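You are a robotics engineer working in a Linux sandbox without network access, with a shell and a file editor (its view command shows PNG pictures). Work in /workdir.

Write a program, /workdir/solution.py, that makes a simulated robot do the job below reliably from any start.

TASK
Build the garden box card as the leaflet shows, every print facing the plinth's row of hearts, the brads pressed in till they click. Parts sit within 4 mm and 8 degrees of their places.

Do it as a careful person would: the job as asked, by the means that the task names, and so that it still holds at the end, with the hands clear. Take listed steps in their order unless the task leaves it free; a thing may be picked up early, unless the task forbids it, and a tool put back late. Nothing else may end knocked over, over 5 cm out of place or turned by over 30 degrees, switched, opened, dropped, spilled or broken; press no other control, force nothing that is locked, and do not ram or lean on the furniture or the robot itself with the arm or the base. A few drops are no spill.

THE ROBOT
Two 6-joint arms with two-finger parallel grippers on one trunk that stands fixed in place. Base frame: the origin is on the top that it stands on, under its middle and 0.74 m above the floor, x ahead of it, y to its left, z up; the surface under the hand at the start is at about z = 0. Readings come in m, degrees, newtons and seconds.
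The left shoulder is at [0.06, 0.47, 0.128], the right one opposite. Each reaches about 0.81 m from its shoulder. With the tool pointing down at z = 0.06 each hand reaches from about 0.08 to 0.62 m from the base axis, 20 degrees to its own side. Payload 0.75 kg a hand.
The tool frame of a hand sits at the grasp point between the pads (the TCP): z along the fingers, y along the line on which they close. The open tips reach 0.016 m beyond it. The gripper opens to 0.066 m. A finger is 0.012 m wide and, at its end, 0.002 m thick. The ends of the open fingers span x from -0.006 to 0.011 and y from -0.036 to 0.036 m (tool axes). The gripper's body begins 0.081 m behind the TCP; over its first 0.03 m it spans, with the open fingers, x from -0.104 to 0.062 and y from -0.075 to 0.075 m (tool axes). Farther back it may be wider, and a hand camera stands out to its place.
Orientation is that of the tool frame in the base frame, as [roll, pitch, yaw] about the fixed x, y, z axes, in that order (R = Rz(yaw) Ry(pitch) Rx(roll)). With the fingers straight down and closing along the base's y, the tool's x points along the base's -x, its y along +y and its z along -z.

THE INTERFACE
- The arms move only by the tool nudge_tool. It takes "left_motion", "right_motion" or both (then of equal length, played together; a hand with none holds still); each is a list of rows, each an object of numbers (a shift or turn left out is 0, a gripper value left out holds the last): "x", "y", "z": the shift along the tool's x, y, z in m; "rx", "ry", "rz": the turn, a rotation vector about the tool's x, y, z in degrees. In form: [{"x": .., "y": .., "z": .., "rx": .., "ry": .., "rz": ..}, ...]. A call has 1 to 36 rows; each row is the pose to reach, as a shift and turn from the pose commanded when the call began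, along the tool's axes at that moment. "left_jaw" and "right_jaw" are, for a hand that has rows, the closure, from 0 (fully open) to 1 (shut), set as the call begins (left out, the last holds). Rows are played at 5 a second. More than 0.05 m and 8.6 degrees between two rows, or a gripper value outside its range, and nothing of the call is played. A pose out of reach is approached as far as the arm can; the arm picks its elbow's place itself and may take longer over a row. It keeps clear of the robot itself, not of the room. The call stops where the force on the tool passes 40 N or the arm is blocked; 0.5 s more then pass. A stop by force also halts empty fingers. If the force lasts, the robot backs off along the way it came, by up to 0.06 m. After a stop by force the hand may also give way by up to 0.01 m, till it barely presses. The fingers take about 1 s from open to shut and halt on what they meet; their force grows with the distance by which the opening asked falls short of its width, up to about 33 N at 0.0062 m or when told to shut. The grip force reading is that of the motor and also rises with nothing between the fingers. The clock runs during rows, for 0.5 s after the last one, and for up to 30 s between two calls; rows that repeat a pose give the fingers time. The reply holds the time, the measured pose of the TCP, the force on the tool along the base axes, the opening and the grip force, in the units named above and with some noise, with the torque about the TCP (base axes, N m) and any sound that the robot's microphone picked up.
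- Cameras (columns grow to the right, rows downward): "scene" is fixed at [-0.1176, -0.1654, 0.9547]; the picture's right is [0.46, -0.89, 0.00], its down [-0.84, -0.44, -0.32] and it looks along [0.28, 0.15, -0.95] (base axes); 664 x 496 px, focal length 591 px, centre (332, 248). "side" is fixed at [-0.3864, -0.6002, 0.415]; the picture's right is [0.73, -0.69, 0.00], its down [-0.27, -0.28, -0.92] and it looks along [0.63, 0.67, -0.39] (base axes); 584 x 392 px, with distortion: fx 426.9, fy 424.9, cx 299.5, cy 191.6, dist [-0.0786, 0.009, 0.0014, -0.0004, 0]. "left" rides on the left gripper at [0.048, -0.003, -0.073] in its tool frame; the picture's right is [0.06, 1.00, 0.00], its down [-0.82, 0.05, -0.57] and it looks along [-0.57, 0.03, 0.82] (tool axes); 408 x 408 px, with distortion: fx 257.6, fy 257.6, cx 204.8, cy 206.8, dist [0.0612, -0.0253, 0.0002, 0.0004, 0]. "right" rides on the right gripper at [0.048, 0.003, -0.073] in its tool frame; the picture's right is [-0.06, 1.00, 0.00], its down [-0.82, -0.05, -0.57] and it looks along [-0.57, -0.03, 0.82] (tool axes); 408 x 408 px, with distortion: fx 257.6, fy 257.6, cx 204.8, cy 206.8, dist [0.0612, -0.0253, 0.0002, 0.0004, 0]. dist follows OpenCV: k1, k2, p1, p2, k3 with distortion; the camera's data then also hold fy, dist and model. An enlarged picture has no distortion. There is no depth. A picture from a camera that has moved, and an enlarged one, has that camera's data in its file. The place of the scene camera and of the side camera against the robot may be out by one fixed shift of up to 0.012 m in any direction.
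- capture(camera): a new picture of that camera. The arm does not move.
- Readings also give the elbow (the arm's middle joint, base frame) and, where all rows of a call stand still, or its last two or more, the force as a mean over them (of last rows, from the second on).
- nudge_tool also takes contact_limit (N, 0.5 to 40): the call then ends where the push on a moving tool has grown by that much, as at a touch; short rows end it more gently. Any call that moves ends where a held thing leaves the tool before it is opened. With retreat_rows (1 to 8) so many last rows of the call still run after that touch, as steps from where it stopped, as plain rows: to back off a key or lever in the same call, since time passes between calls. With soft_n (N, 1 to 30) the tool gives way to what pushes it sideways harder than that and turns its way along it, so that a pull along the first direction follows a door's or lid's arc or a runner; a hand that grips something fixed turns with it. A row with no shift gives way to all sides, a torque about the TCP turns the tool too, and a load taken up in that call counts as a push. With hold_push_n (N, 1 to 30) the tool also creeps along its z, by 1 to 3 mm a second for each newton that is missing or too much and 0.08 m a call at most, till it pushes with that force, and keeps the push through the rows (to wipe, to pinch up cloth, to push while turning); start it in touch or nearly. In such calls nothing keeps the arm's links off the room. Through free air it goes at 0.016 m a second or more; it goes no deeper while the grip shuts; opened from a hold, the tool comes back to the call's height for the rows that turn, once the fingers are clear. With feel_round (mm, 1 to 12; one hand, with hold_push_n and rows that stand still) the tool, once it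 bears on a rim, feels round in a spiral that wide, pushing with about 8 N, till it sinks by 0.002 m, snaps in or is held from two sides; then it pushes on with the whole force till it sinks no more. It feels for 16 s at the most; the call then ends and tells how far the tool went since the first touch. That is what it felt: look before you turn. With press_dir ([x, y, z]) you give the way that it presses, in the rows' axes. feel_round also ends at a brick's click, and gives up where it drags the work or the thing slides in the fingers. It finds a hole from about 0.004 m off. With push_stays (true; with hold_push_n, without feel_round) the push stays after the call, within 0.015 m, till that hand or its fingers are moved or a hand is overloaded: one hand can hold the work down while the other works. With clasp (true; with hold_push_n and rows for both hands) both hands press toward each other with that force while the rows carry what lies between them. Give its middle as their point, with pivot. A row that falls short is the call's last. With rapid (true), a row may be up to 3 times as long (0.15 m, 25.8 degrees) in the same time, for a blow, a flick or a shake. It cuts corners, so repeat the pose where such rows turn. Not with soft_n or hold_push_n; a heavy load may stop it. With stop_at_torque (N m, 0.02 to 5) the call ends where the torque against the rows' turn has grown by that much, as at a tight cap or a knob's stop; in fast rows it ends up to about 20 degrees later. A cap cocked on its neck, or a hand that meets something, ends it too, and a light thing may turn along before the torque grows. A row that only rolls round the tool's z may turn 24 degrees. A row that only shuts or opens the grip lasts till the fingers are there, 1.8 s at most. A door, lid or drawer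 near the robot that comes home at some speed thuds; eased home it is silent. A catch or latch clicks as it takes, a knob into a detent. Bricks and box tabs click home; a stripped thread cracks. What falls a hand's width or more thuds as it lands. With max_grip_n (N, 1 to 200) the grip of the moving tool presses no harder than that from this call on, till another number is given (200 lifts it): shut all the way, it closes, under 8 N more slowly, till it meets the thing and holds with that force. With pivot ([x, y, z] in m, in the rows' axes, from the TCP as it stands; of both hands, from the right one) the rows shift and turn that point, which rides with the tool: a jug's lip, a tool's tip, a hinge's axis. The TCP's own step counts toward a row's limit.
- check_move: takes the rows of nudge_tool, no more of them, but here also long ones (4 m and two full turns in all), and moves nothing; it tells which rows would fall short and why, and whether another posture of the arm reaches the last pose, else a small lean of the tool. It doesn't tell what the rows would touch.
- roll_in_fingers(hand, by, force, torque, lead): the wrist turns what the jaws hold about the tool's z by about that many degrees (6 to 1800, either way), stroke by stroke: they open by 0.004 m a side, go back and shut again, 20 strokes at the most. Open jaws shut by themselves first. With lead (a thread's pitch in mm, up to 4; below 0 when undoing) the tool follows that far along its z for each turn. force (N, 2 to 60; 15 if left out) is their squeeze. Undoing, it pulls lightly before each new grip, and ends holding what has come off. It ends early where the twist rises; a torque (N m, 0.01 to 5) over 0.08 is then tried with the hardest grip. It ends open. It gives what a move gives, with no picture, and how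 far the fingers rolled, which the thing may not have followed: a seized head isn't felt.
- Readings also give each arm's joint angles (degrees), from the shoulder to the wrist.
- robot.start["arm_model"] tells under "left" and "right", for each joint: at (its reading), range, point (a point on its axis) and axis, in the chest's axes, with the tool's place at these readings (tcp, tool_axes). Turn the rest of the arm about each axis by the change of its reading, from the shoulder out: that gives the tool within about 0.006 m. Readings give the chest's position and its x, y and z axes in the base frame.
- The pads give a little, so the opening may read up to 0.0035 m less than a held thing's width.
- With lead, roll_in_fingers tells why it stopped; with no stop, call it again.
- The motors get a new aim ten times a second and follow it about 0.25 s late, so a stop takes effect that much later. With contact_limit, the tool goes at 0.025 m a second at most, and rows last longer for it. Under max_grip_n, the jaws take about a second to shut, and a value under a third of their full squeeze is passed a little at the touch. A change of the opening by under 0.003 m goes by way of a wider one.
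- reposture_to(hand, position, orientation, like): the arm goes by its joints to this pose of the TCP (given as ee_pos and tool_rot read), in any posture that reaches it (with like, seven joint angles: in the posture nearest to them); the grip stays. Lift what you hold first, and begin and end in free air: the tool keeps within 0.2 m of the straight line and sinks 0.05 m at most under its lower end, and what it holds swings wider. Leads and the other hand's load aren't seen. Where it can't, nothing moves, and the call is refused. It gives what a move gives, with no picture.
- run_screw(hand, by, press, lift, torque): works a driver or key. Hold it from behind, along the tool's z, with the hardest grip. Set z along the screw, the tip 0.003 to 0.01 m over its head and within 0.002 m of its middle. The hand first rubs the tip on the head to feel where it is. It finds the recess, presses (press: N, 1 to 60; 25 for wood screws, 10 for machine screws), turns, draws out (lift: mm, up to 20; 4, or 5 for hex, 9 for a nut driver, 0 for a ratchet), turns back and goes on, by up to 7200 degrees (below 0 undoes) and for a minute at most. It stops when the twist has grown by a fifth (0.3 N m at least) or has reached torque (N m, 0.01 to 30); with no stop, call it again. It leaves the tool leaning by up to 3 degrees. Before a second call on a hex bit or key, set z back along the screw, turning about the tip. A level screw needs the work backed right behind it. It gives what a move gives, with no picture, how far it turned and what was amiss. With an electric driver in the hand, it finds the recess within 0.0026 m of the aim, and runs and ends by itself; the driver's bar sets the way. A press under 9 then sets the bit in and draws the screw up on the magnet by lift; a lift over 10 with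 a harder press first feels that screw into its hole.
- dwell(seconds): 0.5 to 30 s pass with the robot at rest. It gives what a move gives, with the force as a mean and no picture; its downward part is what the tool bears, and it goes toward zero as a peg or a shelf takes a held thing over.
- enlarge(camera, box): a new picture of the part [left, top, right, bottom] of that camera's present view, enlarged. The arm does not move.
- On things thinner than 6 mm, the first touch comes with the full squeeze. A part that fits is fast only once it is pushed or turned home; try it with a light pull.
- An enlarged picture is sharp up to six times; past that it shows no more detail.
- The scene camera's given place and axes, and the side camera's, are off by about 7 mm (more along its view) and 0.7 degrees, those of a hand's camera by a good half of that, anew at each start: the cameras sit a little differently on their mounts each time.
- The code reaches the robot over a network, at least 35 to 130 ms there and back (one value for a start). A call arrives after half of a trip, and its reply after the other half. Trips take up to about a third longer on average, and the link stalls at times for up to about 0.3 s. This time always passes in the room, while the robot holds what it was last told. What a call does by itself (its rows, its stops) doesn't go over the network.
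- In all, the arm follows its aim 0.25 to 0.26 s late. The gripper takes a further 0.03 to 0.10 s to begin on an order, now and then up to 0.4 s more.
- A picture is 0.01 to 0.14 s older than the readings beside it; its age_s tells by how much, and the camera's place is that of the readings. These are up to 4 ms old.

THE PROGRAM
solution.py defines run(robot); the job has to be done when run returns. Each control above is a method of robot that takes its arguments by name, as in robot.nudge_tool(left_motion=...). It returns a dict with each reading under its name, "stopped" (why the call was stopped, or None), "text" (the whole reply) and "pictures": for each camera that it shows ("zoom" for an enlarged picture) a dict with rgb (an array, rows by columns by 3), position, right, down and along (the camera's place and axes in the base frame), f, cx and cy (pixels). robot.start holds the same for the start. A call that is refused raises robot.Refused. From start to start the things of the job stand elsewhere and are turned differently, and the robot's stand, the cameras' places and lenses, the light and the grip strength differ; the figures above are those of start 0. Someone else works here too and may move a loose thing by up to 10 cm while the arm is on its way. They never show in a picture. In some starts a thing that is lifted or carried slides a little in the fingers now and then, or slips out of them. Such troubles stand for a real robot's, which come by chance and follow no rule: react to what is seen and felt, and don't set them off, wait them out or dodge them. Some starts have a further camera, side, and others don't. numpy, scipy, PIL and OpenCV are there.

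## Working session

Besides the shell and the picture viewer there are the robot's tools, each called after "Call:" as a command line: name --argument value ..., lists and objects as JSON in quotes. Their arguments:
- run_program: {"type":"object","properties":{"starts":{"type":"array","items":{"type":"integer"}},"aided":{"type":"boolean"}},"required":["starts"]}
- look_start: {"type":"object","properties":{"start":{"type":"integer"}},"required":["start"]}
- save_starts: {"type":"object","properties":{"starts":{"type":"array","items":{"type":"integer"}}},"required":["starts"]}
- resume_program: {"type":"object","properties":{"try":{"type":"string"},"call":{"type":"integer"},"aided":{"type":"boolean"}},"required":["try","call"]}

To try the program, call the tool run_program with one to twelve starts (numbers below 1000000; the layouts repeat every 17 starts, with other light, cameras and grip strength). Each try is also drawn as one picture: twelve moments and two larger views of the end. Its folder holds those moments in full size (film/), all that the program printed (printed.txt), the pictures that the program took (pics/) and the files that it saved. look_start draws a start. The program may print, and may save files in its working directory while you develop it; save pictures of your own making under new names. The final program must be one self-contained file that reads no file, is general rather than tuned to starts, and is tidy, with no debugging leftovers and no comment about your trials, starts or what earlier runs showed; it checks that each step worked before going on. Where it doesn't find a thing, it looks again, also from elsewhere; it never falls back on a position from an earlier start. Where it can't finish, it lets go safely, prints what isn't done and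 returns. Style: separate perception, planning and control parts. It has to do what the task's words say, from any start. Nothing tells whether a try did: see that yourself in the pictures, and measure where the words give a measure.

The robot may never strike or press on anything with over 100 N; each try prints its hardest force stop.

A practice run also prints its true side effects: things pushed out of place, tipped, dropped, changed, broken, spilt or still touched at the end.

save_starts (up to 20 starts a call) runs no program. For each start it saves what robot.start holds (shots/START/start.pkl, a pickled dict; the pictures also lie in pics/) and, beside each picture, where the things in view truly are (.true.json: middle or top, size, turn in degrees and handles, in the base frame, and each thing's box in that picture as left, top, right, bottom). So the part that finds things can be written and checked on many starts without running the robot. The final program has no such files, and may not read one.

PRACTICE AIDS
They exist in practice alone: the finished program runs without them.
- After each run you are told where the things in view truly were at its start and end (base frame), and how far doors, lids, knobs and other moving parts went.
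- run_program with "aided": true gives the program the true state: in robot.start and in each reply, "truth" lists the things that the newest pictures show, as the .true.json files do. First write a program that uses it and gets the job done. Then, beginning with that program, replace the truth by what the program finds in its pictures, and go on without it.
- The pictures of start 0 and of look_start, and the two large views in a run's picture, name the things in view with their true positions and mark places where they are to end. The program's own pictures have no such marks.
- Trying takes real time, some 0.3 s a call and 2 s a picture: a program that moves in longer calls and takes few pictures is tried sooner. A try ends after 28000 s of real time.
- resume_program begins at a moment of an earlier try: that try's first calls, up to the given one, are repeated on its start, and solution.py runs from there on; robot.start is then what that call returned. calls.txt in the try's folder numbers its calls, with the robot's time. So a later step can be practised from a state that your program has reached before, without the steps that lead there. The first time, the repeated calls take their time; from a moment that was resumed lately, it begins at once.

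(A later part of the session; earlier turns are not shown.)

```bash
cd /workdir && cat src/c_perception.py src/d_world.py src/d2_brads.py
```

```text
# ======================================================================================
# Perception
# ======================================================================================


def spread(mm, degrees):
    """Standard deviations of a pose along and about its own axes."""
    return np.r_[np.broadcast_to(mm, 3) * MM, np.broadcast_to(degrees, 3) * DEG]


class Belief:
    """The joint covariance of everything that is estimated; each frame owns six of its rows."""

    def __init__(self):
        self.frames = []
        self.covariance = np.zeros((0, 0))

    def enrol(self, frame, sigma):
        start = len(self.covariance)
        frame.rows = slice(start, start + 6)
        self.frames.append(frame)
        self.covariance = np.pad(self.covariance, (0, 6))
        self.loosen(frame, sigma)

    def loosen(self, frame, sigma):
        self.covariance[frame.rows, frame.rows] += np.diag(np.square(sigma))

    def forget(self, frame, sigma, keep=0.0):
        self.covariance[frame.rows] *= keep
        self.covariance[:, frame.rows] *= keep
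        self.loosen(frame, sigma * np.sqrt(1 - keep ** 2))

    def root(self):
        values, vectors = np.linalg.eigh(self.covariance)
        return (vectors * np.sqrt(np.maximum(values, 0)))[:, values > 1e-13]

    def snapshot(self):
        return self.covariance.copy(), [frame.value.copy() for frame in self.frames]

    def restore(self, snapshot):
        self.covariance = snapshot[0].copy()
        for frame, value in zip(self.frames, snapshot[1]):
            frame.value = value.copy()

    def correct(self, change):
        for frame in self.frames:
            frame.correct(change[frame.rows])


class Frame:
    """A rigid thing whose pose in its parent (or in the base frame) is estimated."""

    def __init__(self, belief, name, parent, pose, sigma, shape=None):
        self.belief, self.name, self.parent, self.value, self.shape = belief, name, parent, pose, shape
        belief.enrol(self, sigma)

    def attach(self, parent, pose, sigma):
        self.parent, self.value = parent, pose
        self.belief.forget(self, sigma)

    def correct(self, change):
        if change.any():
            self.value = self.value @ twist_pose(change)

    def pose(self):
        return self.parent.pose() @ self.value if self.parent else self.value

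    def sensitivity(self):
        """How the frame moves in the base frame (a twist about its origin) with each estimate."""
        result = self.parent.sensitivity() if self.parent else np.zeros((6, len(self.belief.covariance)))
        pose = self.pose()
        axes = pose[:3, :3]
        result[:, self.rows] = np.block([[axes, np.cross(pose[:3, 3], axes.T).T], [np.zeros((3, 3)), axes]])
        return result


class Joints:
    """The end of an arm's chain; what is estimated is the error of each joint reading."""

    def __init__(self, belief, kinematics):
        self.belief, self.kinematics = belief, kinematics
        self.value = np.zeros(6)
        self.reading = None
        belief.enrol(self, np.array([1.8, 1.2, 1.2, 3.0, 2.0, 3.0]) * DEG)

    def correct(self, change):
        self.value = self.value + change

    def pose(self):
        return self.kinematics.forward(self.reading + self.value)[0]

    def sensitivity(self):
        _, axes, points = self.kinematics.forward(self.reading + self.value)
        result = np.zeros((6, len(self.belief.covariance)))
        result[:, self.rows] = np.c_[np.cross(points, axes), axes].T
        return result


class Picture:
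    """An undistorted picture with the frame of the camera that took it."""

    LEVELS = (1.5, 3, 6)     # how many pixels an edge may be off in the maps of each level

    def __init__(self, data, camera):
        self.rgb, self.camera = data["rgb"], camera
        self.focal, self.centre = data["f"], np.array([data["cx"], data["cy"]]) - 0.5
        self.size = np.array(self.rgb.shape[1::-1])
        self.log = np.log(cv2.GaussianBlur(self.rgb.astype(np.float32), (0, 0), 0.8) + 14)
        self.maps = None

    def project(self, points, pose=None):
        local = apply(inv(self.camera.pose() if pose is None else pose), points)
        return local[..., :2] / np.maximum(local[..., 2:], 1e-3) * self.focal + self.centre

    def rays(self, pixels):
        directions = np.c_[(np.atleast_2d(pixels) - self.centre) / self.focal, np.ones(len(np.atleast_2d(pixels)))]
        return unit(directions @ self.camera.pose()[:3, :3].T)

    def on_level(self, pixels, height):
        eye, rays = self.camera.pose()[:3, 3], self.rays(pixels)
        return eye + rays * ((height - eye[2]) / np.minimum(rays[:, 2], -1e-3))[:, None]

    def edge_maps(self):
        """Per level, at half size: 16 maps of edges by the direction in which they darken, 8 of any."""
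        if self.maps is None:
            gx, gy = (cv2.Sobel(self.log, -1, i, 1 - i, scale=1 / 8) for i in (1, 0))
            maps = [None] * 24
            for k in range(8):
                c, s = np.cos(k * np.pi / 8), np.sin(k * np.pi / 8)
                across = c * gx + s * gy
                strength = np.maximum(norm(across, axis=2) - 1.5 * norm(c * gy - s * gx, axis=2) - 0.006, 0)
                strength = (strength / (strength + 0.04)).astype(np.float32)
                darkens = across.sum(2) < 0
                maps[k], maps[k + 8], maps[k + 16] = strength * darkens, strength * ~darkens, strength
            maps = [cv2.GaussianBlur(m, (0, 0), 0.8) for m in maps]
            self.maps = []
            for reach in self.LEVELS:
                disc = cv2.getStructuringElement(cv2.MORPH_ELLIPSE, (2 * int(reach) + 1,) * 2)
                level = np.array([cv2.GaussianBlur(cv2.dilate(m, disc), (0, 0), reach / 2)[::2, ::2] for m in maps])
                level[:, [0, -1]] = level[:, :, [0, -1]] = 0.1
                self.maps.append(level)
        return self.maps

    def edges_across(self, pixels, normals, dark, reach):
        """Offsets and strengths of the colour steps on a short line across each expected edge."""
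        offsets = np.arange(-reach, reach + 0.1, 0.5)
        line = pixels[:, None] + offsets[:, None] * normals[:, None]
        sideways = (normals[:, ::-1] * (1, -1))[:, None]
        profile = sum(cv2.remap(self.log, (line + k * sideways).astype(np.float32), None, cv2.INTER_LINEAR,
                                borderMode=cv2.BORDER_REPLICATE) for k in (-1.5, -0.5, 0.5, 1.5)) / 4
        slope = gaussian_filter1d(profile, 1.0, axis=1, order=1, mode="nearest") * 2
        strength = norm(slope, axis=2) * ~(dark[:, None] & (slope.sum(2) > 0))
        before, here, after = strength[:, :-2], strength[:, 1:-1], strength[:, 2:]
        peak = (here > before) & (here >= after) & (here > 0.018)
        places = offsets[1:-1] + 0.25 * (after - before) / np.maximum(2 * here - before - after, 1e-6) * peak
        return places, peak * here / (here + 0.04)


class Edges:
    """The edge points of some things that a picture should show, and how they move in it."""

    def __init__(self, picture, things, screens, hulls, border=3):
        camera, camera_motion = picture.camera.pose(), picture.camera.sensitivity()
        eye = camera[:3, 3]
        parts = []
        for index, thing in enumerate(things):
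            pose, rows = thing.pose(), thing.shape.rows
            points = apply(pose, rows[:, :3])
            tangents, across, face, side = (rows[:, k:k + 3] @ pose[:3, :3].T for k in (3, 6, 9, 12))
            sight = unit(eye - points)
            pixels = picture.project(points, camera)
            facing = np.c_[(face * sight).sum(1), (side * sight).sum(1)]
            seen = np.where(rows[:, 15] == Shape.SMOOTH, facing.prod(1) < 0, facing.max(1) > 0.02) \
                & (abs((tangents * sight).sum(1)) < 0.97) & (-sight @ camera[:3, 2] > 0.2) \
                & ((pixels > border) & (pixels < picture.size - 1 - border)).all(1)
            for screen, screen_pose in screens:
                seen[seen] = ~self.behind(screen, screen_pose, eye, points[seen], screen is thing)
            for mask, distance in hulls:
                column, row = np.clip(pixels, 0, picture.size - 1).astype(int).T
                seen &= ~(mask[row, column] & (norm(eye - points, axis=1) > distance))
            points, pixels = points[seen], pixels[seen]
            normals = unit(picture.project(points + 1e-4 * tangents[seen], camera) - pixels)[:, ::-1] * (1, -1)
            outward = picture.project(points + 1e-4 * across[seen], camera) - pixels
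            normals[(normals * outward).sum(1) < 0] *= -1
            depth = (points - eye) @ camera[:3, 2]
            slopes = (picture.focal * camera[:3, :2].T - (pixels - picture.centre)[..., None] * camera[:3, 2]) \
                / depth[:, None, None]
            motion = np.concatenate([slopes, np.cross(points[:, None], slopes)], 2) \
                @ (thing.sensitivity() - camera_motion)
            parts.append((pixels, normals, rows[seen, 15] == Shape.DARK, motion, np.full(len(points), index)))
        self.pixels, self.normals, self.dark, self.motion, self.owner = (np.concatenate(p) for p in zip(*parts))

    @staticmethod
    def behind(screen, pose, eye, points, own):
        """Which points the flat outline of `screen` hides from the eye."""
        into = inv(pose)
        eye, points = apply(into, eye), apply(into, points)
        crossing = eye[2] * points[:, 2] < 0
        spots = eye[:2] + (points[:, :2] - eye[:2]) * (eye[2] / (eye[2] - points[:, 2] + 1e-12))[:, None]
        outline = screen.shape.outline
        near = crossing & ((spots > outline.min(0) - 2 * MM) & (spots < outline.max(0) + 2 * MM)).all(1)
        near &= abs(points[:, 2]) > 2 * MM if own else abs(points[:, 2]) > 0.3 * MM
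        contour = (outline / MM).astype(np.float32)
        near[near] = [cv2.pointPolygonTest(contour, (x, y), True) > -1.5 for x, y in spots[near] / MM]
        return near


class Matcher:
    """Updates the belief by laying the edge models of things on a picture."""

    def __init__(self, belief):
        self.belief = belief
        self.random = np.random.default_rng(0)

    def surroundings(self, picture, hands):
        screens = [(f, f.pose()) for f in self.belief.frames
                   if getattr(f, "shape", None) and f.shape.outline is not None]
        camera = picture.camera.pose()
        hulls = []
        for hand in hands:
            for corners in hand.hulls()[:2 if picture.camera is hand.camera else None]:
                corners = corners[(corners - camera[:3, 3]) @ camera[:3, 2] > 0.01]
                if len(corners) > 2:
                    mask = np.zeros(picture.size[::-1], np.uint8)
                    hull = cv2.convexHull(picture.project(corners, camera).astype(np.int32))
                    cv2.polylines(cv2.fillConvexPoly(mask, hull, 1), [hull], True, 1, 8)
                    hulls.append((mask > 0, norm(corners - camera[:3, 3], axis=1).min()))
        return screens, hulls

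    def scan(self, picture, edges, root, effort=1.0):
        """Tries many likely states and returns the one that puts most edges on edges, with its score."""
        pick = self.random.permutation(len(edges.pixels))[:220]
        motion = edges.motion[pick] @ root
        _, sizes, modes = np.linalg.svd(motion.reshape(-1, root.shape[1]), full_matrices=False)
        sizes = sizes[:7] / np.sqrt(len(pick))
        modes = modes[:max(1, (sizes > 0.7).sum())]
        sizes = sizes[:len(modes)]
        motion = (motion @ modes.T / 2).astype(np.float32)
        pixels = (edges.pixels[pick] / 2 + 0.5).astype(np.float32)
        bins = np.round(np.arctan2(*edges.normals[pick].T[::-1]) * 8 / np.pi).astype(int) % 16
        bins = np.where(edges.dark[pick], bins, 16 + bins % 8)

        def scores(states, level):
            maps = picture.edge_maps()[level]
            totals = []
            for chunk in np.array_split(states.astype(np.float32), len(states) // 2000 + 1):
                u, v = (np.clip(pixels[:, k] + chunk @ motion[:, k].T, 0, maps.shape[2 - k] - 1).astype(np.int32)
                        for k in (0, 1))
                totals.append(maps[bins, v, u].mean(1))
            return np.concatenate(totals) - 0.006 * np.square(states).sum(1)

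        count = int(effort * np.clip(12 * np.prod(np.maximum(sizes / 5, 1)), 600, 24000))
        states = self.random.normal(size=(count, len(modes))) * 1.25
        states[0] = 0
        for level, keep, step in ((2, 60, 5), (2, 40, 3), (1, 25, 2), (1, 12, 1.5), (0, 6, 1), (0, 3, 0.6)):
            best = states[np.argsort(-scores(states, level))[:keep]]
            jitter = self.random.normal(size=(keep, int(effort * 900 / keep), len(modes))) * np.minimum(step / sizes, 0.5)
            states = np.r_[best, (best[:, None] + jitter).reshape(-1, len(modes))]
        final = scores(states, 0)
        return modes.T @ states[final.argmax()], final.max()

    def match(self, picture, things, hands):
        """Fits the things; returns for each the number of points in view and the share that matched."""
        belief = self.belief
        start, root = belief.snapshot(), belief.root()
        state = np.zeros(root.shape[1])
        screens, hulls = self.surroundings(picture, hands)
        for window in (None, None, 2.5, 1.5, 1.2):
            edges = Edges(picture, things, screens, hulls)
            if len(edges.pixels) < 12:
                belief.restore(start)
                return [(0, 0.0)] * len(things)
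            if window is None:
                reach = 0.25 if state.any() else 1.0
                state = state + reach * self.scan(picture, edges, root * reach)[0]
            else:
                places, strengths = picture.edges_across(edges.pixels, edges.normals, edges.dark, 7)
                motion = (edges.normals[..., None] * edges.motion).sum(1) @ root
                base, each = motion @ state, np.arange(len(motion))
                for _ in range(5):
                    errors = places - (motion @ state - base)[:, None]
                    fitness = strengths * np.exp(-0.5 * np.square(errors / window))
                    choice = fitness.argmax(1)
                    weights = fitness[each, choice] / 1.2 ** 2
                    information = np.eye(len(state)) + motion.T @ (motion * weights[:, None])
                    state = np.linalg.solve(information, motion.T @ (weights * (places[each, choice] + base)))
            belief.restore(start)
            belief.correct(root @ state)
            screens, hulls = self.surroundings(picture, hands)
        belief.covariance = root @ np.linalg.solve(information, root.T)
        hit = ((abs(errors) < 1.3) & (strengths > 0.4)).any(1)
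        return [(int(own.sum()), float(hit[own].mean()) if own.any() else 0.0)
                for own in (edges.owner == index for index in range(len(things)))]

    def sweep(self, picture, board, things, hands, yaws):
        """Rates turned copies of a board's pose; returns the best poses, the best one first."""
        start, root = self.belief.snapshot(), self.belief.root()
        rated = []
        for yaw in yaws:
            board.value = board.value @ turn(z=yaw)
            edges = Edges(picture, things, *self.surroundings(picture, hands))
            if len(edges.pixels) >= 40:
                state, score = self.scan(picture, edges, root, 0.4)
                self.belief.correct(root @ state)
                rated.append((score, board.value))
            self.belief.restore(start)
        return [pose for _, pose in sorted(rated, key=lambda item: -item[0])]


class Hand:
    """What is known of one arm: its joint errors, where its tool and camera are, and its opening."""

    PLAY = spread(0.25, 0.08)      # what the joint errors do not explain; it changes as the arm travels

    def __init__(self, belief, start, side):
        self.side, self.sign = side, 1 if side == "left" else -1
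        self.kinematics = Kinematics(start, side)
        self.joints = Joints(belief, self.kinematics)
        self.tool = Frame(belief, side + " hand", self.joints, np.eye(4), self.PLAY)
        self.mount = inv(self.reported_pose(start)) @ camera_pose(start["pictures"][side])
        self.camera = Frame(belief, side, self.tool, self.mount, spread((2.5, 3, 4.5), 0.3))
        self.fingertips = Frame(belief, side + " fingertips", self.tool, np.eye(4), spread(0.2, 0.1))
        self.gap = MAX_GAP
        self.read(start)

    def reported_pose(self, reply):
        axes = Rotation.from_euler("xyz", reply[self.side + "_tool_rot"], degrees=True).as_matrix()
        return rigid(axes, reply[self.side + "_ee_pos"])

    def read(self, reply):
        self.gap = reply[self.side + "_finger_gap"]
        self.note(self.reported_pose(reply), np.radians(reply[self.side + "_joint angles"])[Kinematics.MOVING])

    def note(self, reported_pose, angles):
        angles = self.kinematics.refine(reported_pose, angles, 0.8)
        if self.joints.reading is not None:
            keep = np.exp(-max(0.0, norm(angles - self.joints.reading) - 1 * DEG) / (25 * DEG))
            self.tool.value = twist_pose(pose_twist(self.tool.value) * keep)
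            self.tool.belief.forget(self.tool, self.PLAY, keep)
        self.joints.reading = angles

    @property
    def angles(self):
        return self.joints.reading

    def pose(self, angles=None):
        angles = self.angles if angles is None else angles
        return self.kinematics.forward(angles + self.joints.value)[0] @ self.tool.value

    def hulls(self):
        """Convex pieces of the hand and the arm in the base frame, the two fingers first."""
        pose, _, joints = self.kinematics.forward(self.angles + self.joints.value)
        cube = block(*[(-0.028, 0.028)] * 3)
        return [apply(pose, piece) for piece in hand_hulls(self.gap)] \
            + [np.r_[joints[a] + cube, joints[b] + cube] for a, b in ((1, 2), (2, 4))]


def camera_pose(data):
    return rigid(Rotation.from_matrix(np.c_[data["right"], data["down"], data["along"]]).as_matrix(), data["position"])


class World:
    """The robot's picture of the table. Poses start from a rough idea of the bench and are then seen."""

    SLID = spread((1, 1, 0), (0, 0, 0.5))                   # a board that may have been touched
    MOVED = spread((35, 35, 0), (0, 0, 4))                  # a board that has to be looked for
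    HELD = spread((1.5, 1.5, 0.2), (0.5, 0.4, 1.0))         # a card that has just been pinched
    SLIPPED = spread((1, 1, 0), (0, 0, 1.5))                # one that may have slid in the fingers
    STANDING = spread((0.4, 0.2, 0.2), (1.2, 0.2, 0.3))     # a card in a slot

    def __init__(self, start):
        self.belief = belief = Belief()
        self.matcher = Matcher(belief)
        self.hands = {side: Hand(belief, start, side) for side in ("left", "right")}
        self.fixed_cameras = {name: Frame(belief, name, None, camera_pose(data), spread(7, 0.7))
                              for name, data in start["pictures"].items() if name not in self.hands}
        level = spread((0, 0, 0.3), (0.05, 0.05, 0))
        self.plinth = Frame(belief, "plinth", None, flat(0.2, 0.03, BOARD_TOP, -90 * DEG), self.MOVED + level)
        self.racks, self.cards = {}, {}
        for side, y in (("left", 0.27), ("right", -0.25)):
            rack = Frame(belief, side + " rack", None, flat(0.145, y, BOARD_TOP, -90 * DEG), self.MOVED * 0.6 + level)
            self.racks[side] = rack
            for name, pose in RACK_SEATS[side].items():
                self.cards[name] = Frame(belief, name, rack, pose, self.STANDING, CARDS[name])
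        self.roof = Frame(belief, "roof", self.racks["right"], ROOF_ON_RACK, spread((1, 1, 0.3), (0.2, 0.2, 0.5)),
                          roof_shape())
        self.easel = Frame(belief, "easel", None, flat(0.33, 0.03, 0, -90 * DEG), spread((35, 18, 0), (0, 0, 3.5)),
                           Shape(rectangle(0, 75, 420, 150)))
        self.leaflet = Frame(belief, "leaflet", self.easel, turn(x=60 * DEG) @ shift(y=0.149), spread(2, 0.8),
                             leaflet_shape())
        self.brads = [Frame(belief, "brad %d" % number, None, np.eye(4), spread(0, 0)) for number in (1, 2, 3)]
        self.spots = []          # where loose brads seem to lie
        self.update_slots()

    def load(self, parent):
        """The things that stand on a board or are held by a tool."""
        return [f for f in self.belief.frames if getattr(f, "parent", None) is parent
                and f.shape is not None and f.shape.outline is not None]

    def with_load(self, frame):
        return [frame] + [thing for part in self.load(frame) for thing in self.with_load(part)]

    def update_slots(self):
        self.plinth.shape = plinth_shape([thing.name for thing in self.load(self.plinth)])
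        for side, rack in self.racks.items():
            rack.shape = rack_shape(side, [thing.name for thing in self.load(rack)])

    def attach(self, thing, parent, pose, sigma):
        thing.attach(parent, pose, sigma)
        self.update_slots()

    def level_at(self, place):
        """The height of the table or of the board at a place."""
        for board in (self.plinth, *self.racks.values()):
            if (abs(apply(inv(board.pose()), place)[:2]) < board.shape.outline.max(0)).all():
                return board.pose()[2, 3]
        return 0.0

    def confirm(self, picture, things, needed=0.6, least=25, hidden=True):
        """Fits the things to the picture and keeps the result if enough of their edges are there.

        Returns the share of matched edge points by name, or None, with the belief left as it was.
        """
        before = self.belief.snapshot()
        offsets = [hand.joints.value.copy() for hand in self.hands.values()]
        results = self.matcher.match(picture, things, self.hands.values() if hidden else [])
        count = sum(points for points, _ in results)
        if count < least or sum(points * share for points, share in results) < needed * count:
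            self.belief.restore(before)
            return None
        for hand, offset in zip(self.hands.values(), offsets):
            self.belief.loosen(hand.joints, np.full(6, 0.05 * norm(hand.joints.value - offset)))
        return {thing.name: share if points >= 15 else None for thing, (points, share) in zip(things, results)}

    def track(self, picture, frame, sigma, needed=0.6):
        """Confirms a frame with its load, allowing for a larger move at each further attempt."""
        before = self.belief.snapshot()
        for factor in (0, 3, 12):
            self.belief.loosen(frame, sigma * factor)
            shares = self.confirm(picture, self.with_load(frame), needed if factor == 0 else max(needed, 0.65))
            if shares:
                return shares
            self.belief.restore(before)
        return None

    def search(self, picture, frame, yaws):
        """Looks for a board in a wide picture, turned by any of the given angles."""
        things, before = self.with_load(frame), self.belief.snapshot()
        best_share, best = 0.0, before
        for pose in self.matcher.sweep(picture, frame, things, self.hands.values(), yaws)[:4]:
            frame.value = pose
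            shares = self.confirm(picture, things, 0.62, 80)
            share = np.mean([s for s in shares.values() if s is not None]) if shares else 0.0
            if share > best_share:
                best_share, best = share, self.belief.snapshot()
            self.belief.restore(before)
            if share > 0.85:
                break
        self.belief.restore(best)
        return best_share > 0

    def see_fingertips(self, picture, hand):
        hand.fingertips.shape = fingertips_shape(hand.gap)
        return self.confirm(picture, [hand.fingertips], 0.6, hidden=False)


def pink_blobs(picture):
    """The patches of a picture that have the colour of a brad's head, as masks with their middles."""
    red, green, blue = np.moveaxis(picture.log, 2, 0)
    pink = cv2.morphologyEx(((red + blue - 2 * green > 0.42) & (blue - green > 0.03) & (red - blue > 0.03)).astype(np.uint8),
                            cv2.MORPH_OPEN, np.ones((3, 3), np.uint8))
    count, labels, stats, middles = cv2.connectedComponentsWithStats(pink)
    return [(labels == k, middles[k]) for k in range(1, count) if stats[k, cv2.CC_STAT_AREA] > 25]


def brad_spots(world, picture):
    """The places in a picture where something of a brad's colour and size lies loose."""
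    eye, spots = picture.camera.pose()[:3, 3], []
    screens = [(thing, thing.pose()) for thing in (world.leaflet, *world.cards.values(), *world.brads) if thing.shape]
    for mask, middle in pink_blobs(picture):
        place = picture.on_level(middle, BOARD_TOP + 9 * MM)[0]
        place = picture.on_level(middle, world.level_at(place) + 11 * MM)[0]
        size = 2 * np.sqrt(mask.sum() / np.pi) * norm(place - eye) / picture.focal
        printed = any(Edges.behind(thing, pose, eye, place[None], False)[0] for thing, pose in screens)
        if 11 * MM < size < 25 * MM and -0.1 < place[0] < 0.5 and abs(place[1]) < 0.52 and not printed:
            spots.append((abs(size - 18 * MM), place))
    return [place for _, place in sorted(spots, key=lambda spot: spot[0])]


class BradSighting:
    """A brad in one close picture, with how well each way of resting explains its colours."""

    ATTITUDES = [(UPRIGHT, 0), (UPTURNED, 0)] + [(tilt, azimuth * DEG) for tilt in (LEANING, LYING)
                                                 for azimuth in range(0, 360, 10)]
    CIRCLE = oval(0, 0, 30) / 30
    PIN_POINTS, HEAD_POINTS = (np.vstack([np.c_[radius * circle, np.full(len(circle), z)] for radius, z in rings]) * MM
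                               for circle, rings in ((CIRCLE, BRAD_RINGS[1:4]), (CIRCLE, BRAD_RINGS[4:7])))

    def __init__(self, picture, mask, middle, level):
        self.picture, self.pink, self.middle, self.level = picture, mask, middle, level
        self.brass = picture.log[..., 0] - picture.log[..., 2]
        self.poses = [self.placed(*attitude) for attitude in self.ATTITUDES]
        self.scores = np.array([self.score(pose) for pose in self.poses])

    def placed(self, tilt, azimuth):
        height = apply(brad_at_rest(0, 0, self.level, tilt, azimuth), 4.5 * MM * UP)[2]
        return brad_at_rest(*self.picture.on_level(self.middle, height)[0, :2], self.level, tilt, azimuth)

    def drawn(self, pose, points):
        hull = cv2.convexHull(np.round(self.picture.project(apply(pose, points)) * 8).astype(np.int32))
        return cv2.fillConvexPoly(np.zeros(self.pink.shape, np.uint8), hull, 1, shift=3) > 0

    def score(self, pose):
        head, pin = self.drawn(pose, self.HEAD_POINTS), self.drawn(pose, self.PIN_POINTS)
        if apply(inv(pose), self.picture.camera.pose()[:3, 3])[2] > 0:
            pin &= ~head
        head &= ~pin
        overlap = (head & self.pink).sum() / max((head | self.pink).sum(), 1)
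        if pin.sum() < 0.01 * head.sum():
            return overlap
        around = (cv2.dilate(pin.astype(np.uint8), np.ones((11, 11), np.uint8)) > 0) & ~pin
        yellower = np.median(self.brass[pin]) - np.median(self.brass[around])
        return overlap + pin.sum() / head.sum() * np.clip(yellower / 0.2 - 1, -1, 1)


def sight_brad(world, picture, spot):
    """The sighting of the pink thing nearest to a spot, if it has the shape of a brad."""
    blobs = [(norm(picture.on_level(middle, spot[2])[0] - spot), mask, middle) for mask, middle in pink_blobs(picture)
             if mask.sum() > 600]
    if blobs:
        distance, mask, middle = min(blobs, key=lambda blob: blob[0])
        sighting = BradSighting(picture, mask, middle, world.level_at(picture.on_level(middle, spot[2])[0]))
        if distance < 0.03 and sighting.scores.max() > 0.8:
            return sighting
    return None
```

```bash
cd /workdir && cat src/e_kin.py src/f_plan.py src/f2_grips.py
```

```text
# ======================================================================================
# Planning
# ======================================================================================


class Kinematics:
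    """One arm: base turn, shoulder, elbow and a wrist of three joints."""

    MOVING = [0, 1, 3, 4, 5, 6]      # of the seven joints in the readings

    def __init__(self, start, side):
        model = start["arm_model"][side]
        chest = np.array(start["chest position"]) * UP
        self.home = np.radians(model["at"])[self.MOVING]
        self.limits = np.radians(model["range"])[self.MOVING]
        self.points = np.array(model["point"])[self.MOVING] + chest
        self.axes = unit(np.array(model["axis"])[self.MOVING])
        self.tool = rigid(Rotation.from_matrix(np.transpose(model["tool_axes"])).as_matrix(), model["tcp"] + chest)

    def forward(self, angles):
        """The tool's pose, and the direction of each joint's axis with a point on it."""
        pose, axes, points = np.eye(4), np.empty((6, 3)), np.empty((6, 3))
        for k, (axis, point, angle) in enumerate(zip(self.axes, self.points, angles - self.home)):
            axes[k], points[k] = pose[:3, :3] @ axis, pose[:3, :3] @ point + pose[:3, 3]
            swing = rotation(axis * angle)
            pose = pose @ rigid(swing, point - swing @ point)
        return pose @ self.tool, axes, points

    def refine(self, goal, angles, trust=1e-3):
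        """One least-squares step toward the goal; `trust` weighs staying at the given angles."""
        pose, axes, points = self.forward(angles)
        slopes = np.c_[8 * np.cross(axes, pose[:3, 3] - points), axes].T
        error = np.r_[8 * (goal[:3, 3] - pose[:3, 3]), rotation_vector(goal[:3, :3] @ pose[:3, :3].T)]
        return angles + np.linalg.solve(slopes.T @ slopes + trust ** 2 * np.eye(6), slopes.T @ error)

    def inverse(self, goal, near):
        """Joint angles for a tool pose, elbow up and with the wrist flipped as in `near`."""
        axes, (shoulder, elbow, wrist) = self.axes, self.points[[1, 2, 4]]
        motion = goal @ inv(self.tool)
        target, upper, fore = apply(motion, wrist) - shoulder, elbow - shoulder, wrist - elbow
        cosine = (target @ target - upper @ upper - fore @ fore) / (2 * norm(upper) * norm(fore))
        if abs(cosine) > 0.97:
            raise Unreachable("out of reach")
        change = np.zeros(6)
        change[0] = angle_about(axes[0], wrist - shoulder, target)
        change[2] = np.arccos(cosine) - angle_about(axes[2], upper, fore)
        swing = rotation(axes[0] * change[0])
        change[1] = angle_about(axes[1], upper + rotation(axes[2] * change[2]) @ fore, swing.T @ target)
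        rest = (swing @ rotation(axes[1] * (change[1] + change[2]))).T @ motion[:3, :3]
        pointing, options = rest @ axes[5], []
        for flip in (1, -1):
            change[4] = flip * np.arccos(np.clip(axes[3] @ pointing, -1, 1)) - angle_about(axes[4], axes[3], axes[5])
            pitch = rotation(axes[4] * change[4])
            change[3] = angle_about(axes[3], pitch @ axes[5], pointing)
            change[5] = angle_about(axes[5], axes[4], (rotation(axes[3] * change[3]) @ pitch).T @ rest @ axes[4])
            options.append(wrap(self.home + change))
        return self.refine(goal, min(options, key=lambda angles: abs(angles[3] - near[3])))


def hull_points(corners, spacing=12 * MM):
    """Points along all short connections of a convex piece's corners."""
    points = [corners]
    for a, b in itertools.combinations(corners, 2):
        if np.isclose(a, b, atol=11 * MM).sum() >= 2 or abs(a[2] - b[2]) > 40 * MM > 2 * norm((a - b)[:2]) - 25 * MM:
            points.append(np.linspace(a, b, int(norm(b - a) / spacing) + 2)[1:-1])
    return np.vstack(points)


def tool_axes(yaw, tilt=0.0):
    """A tool that points down with its camera side toward `yaw`, and leans that way by `tilt`."""
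    return turn(z=yaw) @ turn(x=np.pi) @ turn(y=-tilt)


def at_tips(pose):
    """The tool pose that puts the middle of the fingertips at the given pose."""
    return pose @ shift(x=-3 * MM, z=-TIP)


class Obstacles:
    """Boxes that one arm has to keep away from, and the points of that arm that are tested."""

    def __init__(self, world, hand, gap=None, ignore=(), other_angles=None, alone=False):
        self.hand = hand
        other = next(h for h in world.hands.values() if h is not hand)
        own_load = world.load(hand.tool)
        other_pose = raised(other.pose(other_angles), 10 if alone else 0)
        boxes = [(np.eye(4), (-1, -1, -1), (1, 1, 0)),                          # table
                 (shift(z=0.08) @ turn(y=-16 * DEG), (-0.2, -0.024, 0), (0.022, 0.024, 0.6)),     # leaning post
                 (np.eye(4), (-0.4, -0.1, 0.48), (-0.02, 0.1, 0.8)),            # the head on it
                 (np.eye(4), (-0.036, -0.036, 0), (0.036, 0.036, 0.1))]
        for yaw in (0, 30 * DEG, 60 * DEG):                                     # its foot and the arms' feet
            boxes.append((turn(z=yaw), (-0.05, -0.014, 0), (0.05, 0.014, 0.04)))
            boxes.append((turn(z=yaw), (-0.014, -0.05, 0), (0.014, 0.05, 0.04)))
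        for h in (hand, other):
            x, y, _ = h.kinematics.points[1]
            for yaw in (0, 45 * DEG):
                boxes.append((flat(x, y, 0, yaw), (-0.1, -0.04, 0), (0.1, 0.04, 0.02)))
                boxes.append((flat(x, y, 0, yaw), (-0.04, -0.1, 0), (0.04, 0.1, 0.02)))
            boxes.append((shift(x, y), (-0.06, -0.06, 0), (0.06, 0.06, 0.16)))
        for thing in world.belief.frames:
            shape = getattr(thing, "shape", None)
            if shape is not None and shape.outline is not None and thing not in own_load and thing not in ignore:
                boxes.append((other_pose @ thing.value if thing.parent is other.tool else thing.pose(), *shape.bounds()))
        boxes += [(other_pose, piece.min(0), piece.max(0)) for piece in hand_hulls(other.gap)]
        into = np.array([inv(pose) for pose, _, _ in boxes])
        low, high = (np.array([box[k] for box in boxes], float) for k in (1, 2))
        self.turns, self.shifts = into[:, :3, :3].transpose(0, 2, 1), (into[:, :3, 3] - (low + high) / 2)[:, None]
        self.halves = ((high - low) / 2)[:, None]
        self.other_links = self.links(other, other.angles if other_angles is None else other_angles)[1] + 10 * alone
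        self.points = np.vstack([hull_points(piece) for piece in hand_hulls(hand.gap if gap is None else gap)]
                                + [apply(thing.value, thing.shape.rows[::4, :3]) for thing in own_load])

    @staticmethod
    def links(hand, angles):
        pose, _, joints = hand.kinematics.forward(angles + hand.joints.value)
        return pose, np.linspace(joints[2], joints[4], 7)

    def distances(self, points):
        outside = abs(points @ self.turns + self.shifts) - self.halves
        return (norm(np.maximum(outside, 0), axis=2) + np.minimum(outside.max(2), 0)).min(0)

    def clearance(self, angles):
        pose, links = self.links(self.hand, angles)
        points = apply(pose, self.points)
        gaps = self.distances(np.r_[points, links])
        to_other = norm(np.r_[points[::4], links][:, None] - self.other_links, axis=2).min(1)
        return min(gaps[:len(points)].min(), gaps[len(points):].min() - 0.04,
                   to_other[:-len(links)].min() - 0.045, to_other[-len(links):].min() - 0.09)


class Planner:
    """Postures, straight paths and free routes of one arm."""

    def __init__(self, world, hand):
        self.world, self.hand = world, hand
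        self.random = np.random.default_rng(0)

    def allowed(self, angles):
        """Within the joint limits, clear of the wrist's dead point, and with the elbow over the bench."""
        limits = self.hand.kinematics.limits
        elbow = self.hand.kinematics.forward(angles)[2][2]
        return (angles > limits[:, 0] + 4 * DEG).all() and (angles < limits[:, 1] - 4 * DEG).all() \
            and angles[2] < 152 * DEG and angles[4] > 12 * DEG and abs(elbow[1]) < 0.61

    def solve(self, pose, near=None):
        hand = self.hand
        near = np.zeros(6) if near is None else near
        angles = hand.kinematics.inverse(pose @ inv(hand.tool.value), near) - hand.joints.value
        if not self.allowed(angles):
            raise Unreachable("no allowed posture")
        return angles

    def strain(self, angles):
        """How awkward a posture is: nearly stretched, tightly folded, or close to a wrist limit."""
        degrees = np.degrees(angles)
        return (max(0, 65 - degrees[2]) / 12) ** 2 + (max(0, degrees[2] - 135) / 8) ** 2 \
            + (max(0, 30 - degrees[4]) / 10) ** 2 + (max(0, degrees[4] - 105) / 10) ** 2 \
            + (max(0, abs(degrees[3]) - 70) / 30) ** 2 + (max(0, abs(degrees[5]) - 130) / 25) ** 2

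    def line(self, poses, step, start=None):
        """Postures along straight lines through the poses, at most `step` apart."""
        path = [self.hand.angles if start is None else start]
        here = self.hand.pose(path[0])
        for goal in poses:
            move = pose_twist(inv(here) @ goal)
            count = int(max(norm(move[:3]) / step, norm(move[3:]) / min(6 * DEG, 15 * step))) + 1
            for k in range(count):
                path.append(self.solve(between(here, goal, (k + 1) / count), path[-1]))
                if abs(path[-1] - path[-2]).max() > 45 * DEG:
                    raise Unreachable("the wrist would have to swing round")
            here = goal
        return path[1:]

    def spaced(self, a, b):
        ends = [self.hand.pose(angles) for angles in (a, b)]
        count = int(max(norm(ends[0][:3, 3] - ends[1][:3, 3]) / 0.028, abs(b - a).max() / (6 * DEG))) + 1
        return list(np.linspace(a, b, count + 1)[1:])

    def ways_out(self, angles):
        """Postures a little above and behind the given one."""
        pose, found = self.hand.pose(angles), []
        for option in (raised(pose, 0.04), raised(pose, 0.09), pose @ shift(z=-0.05), pose @ shift(z=-0.1),
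                       shift(y=-0.06 * self.hand.sign, z=0.04) @ pose, shift(y=0.06 * self.hand.sign, z=0.04) @ pose):
            try:
                found.append(self.solve(option, angles))
            except Unreachable:
                pass
        return found

    def clear_above(self, pose, gap, least):
        """The lowest pose straight above the given one from which the hand can travel freely."""
        obstacles, found = Obstacles(self.world, self.hand, gap, alone=True), raised(pose, least)
        for height in np.arange(least, 0.13, 0.01):
            try:
                clearance = obstacles.clearance(self.solve(raised(pose, height)))
            except Unreachable:
                break
            found = raised(pose, height)
            if clearance > 12 * MM:
                break
        return found

    def route(self, goal, gap, margin=14 * MM):
        """Postures that lead from the present one to the goal without touching anything."""
        start = self.hand.angles
        obstacles = Obstacles(self.world, self.hand, gap)
        ends = [(angles, min(margin, obstacles.clearance(angles) - 1.5 * MM)) for angles in (start, goal)]
        if ends[1][1] < -1 * MM:
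            raise Unreachable("something is in the way at the goal")

        def free(angles):
            needed = min([margin] + [least + 0.05 * norm(angles - end) for end, least in ends])
            return obstacles.clearance(angles) >= needed and (self.allowed(angles) or norm(angles - start) < 0.5)

        nodes, known = [start, goal], {}
        for round_ in range(6):
            path = self.shortest(nodes, known, lambda a, b: all(free(q) for q in self.halved(a, b)))
            if path:
                return [angles for a, b in zip(path, path[1:]) for angles in self.spaced(a, b)]
            if round_ == 0:
                fresh = self.ways_out(start) + self.ways_out(goal)
            else:
                fresh = [start + (goal - start) * self.random.random() + np.radians((0, -8, -8, 0, -8, 0))
                         + self.random.normal(size=6) * np.radians((12, 12, 14, 15, 22, 25)) for _ in range(25)]
            nodes += [angles for angles in fresh if free(angles)]
        raise Unreachable("no free route")

    def halved(self, a, b):
        """Postures between two others, the middle ones first."""
        count = 2 * len(self.spaced(a, b))
        return [a + (b - a) * k / count for k in sorted(range(1, count), key=lambda k: -(k & -k))]

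    @staticmethod
    def shortest(nodes, known, connected):
        """The shortest way from the first node to the second; connections are tested only when needed."""
        weighed = np.array(nodes) * (1.5, 1.5, 1.2, 0.5, 0.7, 0.4)
        while True:
            lengths = norm(weighed[:, None] - weighed, axis=2) + 0.05
            for pair, is_open in known.items():
                if not is_open:
                    lengths[pair] = lengths[pair[::-1]] = 0
            previous = dijkstra(lengths, indices=0, return_predecessors=True)[1]
            if previous[1] < 0:
                return None
            order = [1]
            while order[0] != 0:
                order.insert(0, previous[order[0]])
            for pair in zip(order, order[1:]):
                if pair not in known:
                    known[pair] = connected(nodes[pair[0]], nodes[pair[1]])
                if not known[pair]:
                    break
            else:
                return [nodes[k] for k in order]

    def viewing_pose(self, target, azimuth, elevation, distance, roll=0.0, off_axis=18 * DEG):
        """The tool pose that shows the target beyond the fingertips, from the given direction."""
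        aim = tool_axes(azimuth, 90 * DEG - elevation) @ turn(z=roll)
        axes = aim @ turn(y=off_axis)
        return rigid(axes[:3, :3], target - distance * aim[:3, 2] - axes[:3, :3] @ self.hand.camera.value[:3, 3])

    def views(self, target, azimuth, elevation, distance, other_postures=()):
        """Postures that show the target and leave room for the other arm, the best ones first."""
        scenes = [Obstacles(self.world, self.hand, MAX_GAP, other_angles=angles) for angles in (None, *other_postures)]
        options = []
        for turned, lifted, farther, roll in itertools.product((0, -15, 15, -30, 30), (0, 10, -8, 22), (0, -35, 45),
                                                               (0, 45, -45, 90, -90)):
            try:
                angles = self.solve(self.viewing_pose(target, azimuth + turned * DEG, elevation + lifted * DEG,
                                                      distance + farther * MM, roll * DEG))
            except Unreachable:
                continue
            cost = (turned / 15) ** 2 + (lifted / 10) ** 2 + (farther / 40) ** 2 + abs(roll) / 60
            options.append((cost + 0.5 * self.strain(angles), (turned, lifted), angles))
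        used = set()
        for _, direction, angles in sorted(options, key=lambda option: option[0]):
            if direction not in used and all(obstacles.clearance(angles) > 20 * MM for obstacles in scenes):
                used.add(direction)
                yield angles




def edge_points(things):
    return np.vstack([apply(thing.pose(), thing.shape.rows[:, :3]) for thing in things] + [-UP])


def finger_room(tool, gap, points):
    """The least distance between the fingers and the given points."""
    points = apply(inv(tool), points)
    back = (TIP - points[:, 2]) / MM
    near, far, _, outer = finger_section(gap, np.clip(back, 0, 86))
    x, y = points[:, 0] / MM, abs(points[:, 1]) / MM
    outside = np.c_[np.maximum(x - near, far - x), y - outer, -back]
    return (norm(np.maximum(outside, 0), axis=1) + np.minimum(outside.max(1), 0)).min() * MM


def card_grips(card):
    """Tool poses in a card's frame that pinch its upper edge, each with a cost."""
    spots = [0] if card.tab < 20 else [0, -8, 8] if card.top(0) > 110 * MM else range(-56, 57, 8)
    for x in spots:
        if abs(x) * MM < card.outline[:, 0].max() - 7 * MM:
            top = card.top(x * MM)
            for depth, tilt, yaw in itertools.product((13, 9), (0, 10, 20, 30, 40, -10), (0, np.pi)):
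                tips = shift(x * MM, 0, max(top - depth * MM, 7 * MM)) @ tool_axes(yaw, tilt * DEG)
                yield (x / 40) ** 2 + (tilt / 30) ** 2 + (13 - depth) / 4, turn(x=-90 * DEG) @ at_tips(tips)


def over_seat(seat_pose, height, lean, across=0.0):
    """A card above its seat, leaning forward about the lower edge of its tab."""
    return seat_pose @ shift(0, height - TAB_DEPTH, across) @ turn(x=lean) @ shift(y=TAB_DEPTH)


class CardPlan:
    """How one arm takes a card and seats it.

    The fingers are thicker than the gaps between the rows. A low card in front of tall ones is
    therefore leant forward and let go `early`, with its tab only part of the way in.
    """

    OPEN, RELEASED = 12 * MM, 6 * MM     # the fingers' opening round the card before and after
    ENDINGS = ((0, 0), (4 * MM, 2 * DEG), (6 * MM, 3.5 * DEG), (8 * MM, 5 * DEG))

    def __init__(self, planner, card):
        world, plinth = planner.world, planner.world.plinth.pose()
        seats = [PLINTH_SEATS[card.name]]
        if card.name.endswith("wall"):
            seats.append(seats[0] @ turn(y=np.pi))
        left_behind, built = (edge_points(t for t in world.load(board) if t is not card)
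                              for board in (card.parent, world.plinth))
        options = []
        for (cost, grip), seat_pose in itertools.product(card_grips(card.shape), seats):
            source, goal = card.pose() @ grip, plinth @ seat_pose @ grip
            try:
                postures = [planner.solve(pose) for pose in (source, raised(source, 0.03), goal, raised(goal, 0.04))]
            except Unreachable:
                continue
            cost += sum(map(planner.strain, postures)) / 4
            cost += max(0, 4 - finger_room(source, self.OPEN, left_behind) / MM) ** 2
            for early, lean in self.ENDINGS:
                room = finger_room(plinth @ over_seat(seat_pose, early, lean) @ grip, self.RELEASED, built)
                options.append((cost + early / MM + 3 * max(0, 2 - room / MM), grip, seat_pose, early, lean, postures))
        nearby = world.with_load(card.parent) + world.with_load(world.plinth)
        obstacles = Obstacles(world, planner.hand, self.OPEN, nearby, alone=True)
        for _, self.grip, self.seat, self.early, self.lean, postures in sorted(options, key=lambda option: option[0]):
            if min(map(obstacles.clearance, postures)) > 5 * MM:
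                return
        raise Unreachable("no grip on the " + card.name + " suits both its place and its seat")


def floor_gap(pose, world, discs):
    """How far the plinth at the given pose is from the other things on the table."""
    rim = apply(pose, np.pad(np.r_[world.plinth.shape.outline, along_outline(world.plinth.shape.outline, 0.01)[0]], ((0, 0), (0, 1))))
    gaps = [norm(rim[:, :2], axis=1).min() - 0.052, -apply(inv(world.easel.pose()), rim)[:, 1].max() - 3 * MM]
    for frame, points in [(rack, rim) for rack in world.racks.values()] + [(None, discs)] * (len(discs) > 0):
        shape = (frame or world.plinth).shape
        outside = abs(apply(inv(frame.pose() if frame else pose), points)[:, :2]) - shape.outline.max(0)
        distance = (norm(np.maximum(outside, 0), axis=1) + np.minimum(outside.max(1), 0)).min()
        gaps.append(distance - (0 if frame else 12 * MM))
    return min(gaps)


def plinth_slide(world, goal, discs):
    """Poses that slide the plinth to the goal, turning it where there is most room; and that room."""
    start = flat(*world.plinth.pose()[:2, 3], BOARD_TOP, heading(world.plinth.pose()))
    swing = wrap(heading(goal) - heading(start))
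    allowance = max(0.0, 6 * MM - floor_gap(start, world, discs))
    best = (-np.inf, 0.0, [])
    for x, y in itertools.product(np.arange(0.15, 0.221, 0.01), np.arange(0.0, 0.091, 0.01)):
        turning = [flat(x, y, BOARD_TOP, heading(start) + swing * part) for part in np.linspace(0, 1, 19)]
        room = min([floor_gap(between(start, turning[0], 0.5), world, discs) + allowance]
                   + [floor_gap(pose, world, discs) for pose in turning + [between(turning[-1], goal, 0.5), goal]])
        way = norm(start[:2, 3] - (x, y)) + norm(goal[:2, 3] - (x, y))
        best = max(best, (min(room, 12 * MM) - 0.03 * way, room, turning[::3] + [goal]), key=lambda item: item[0])
    return best[2], best[1]
```

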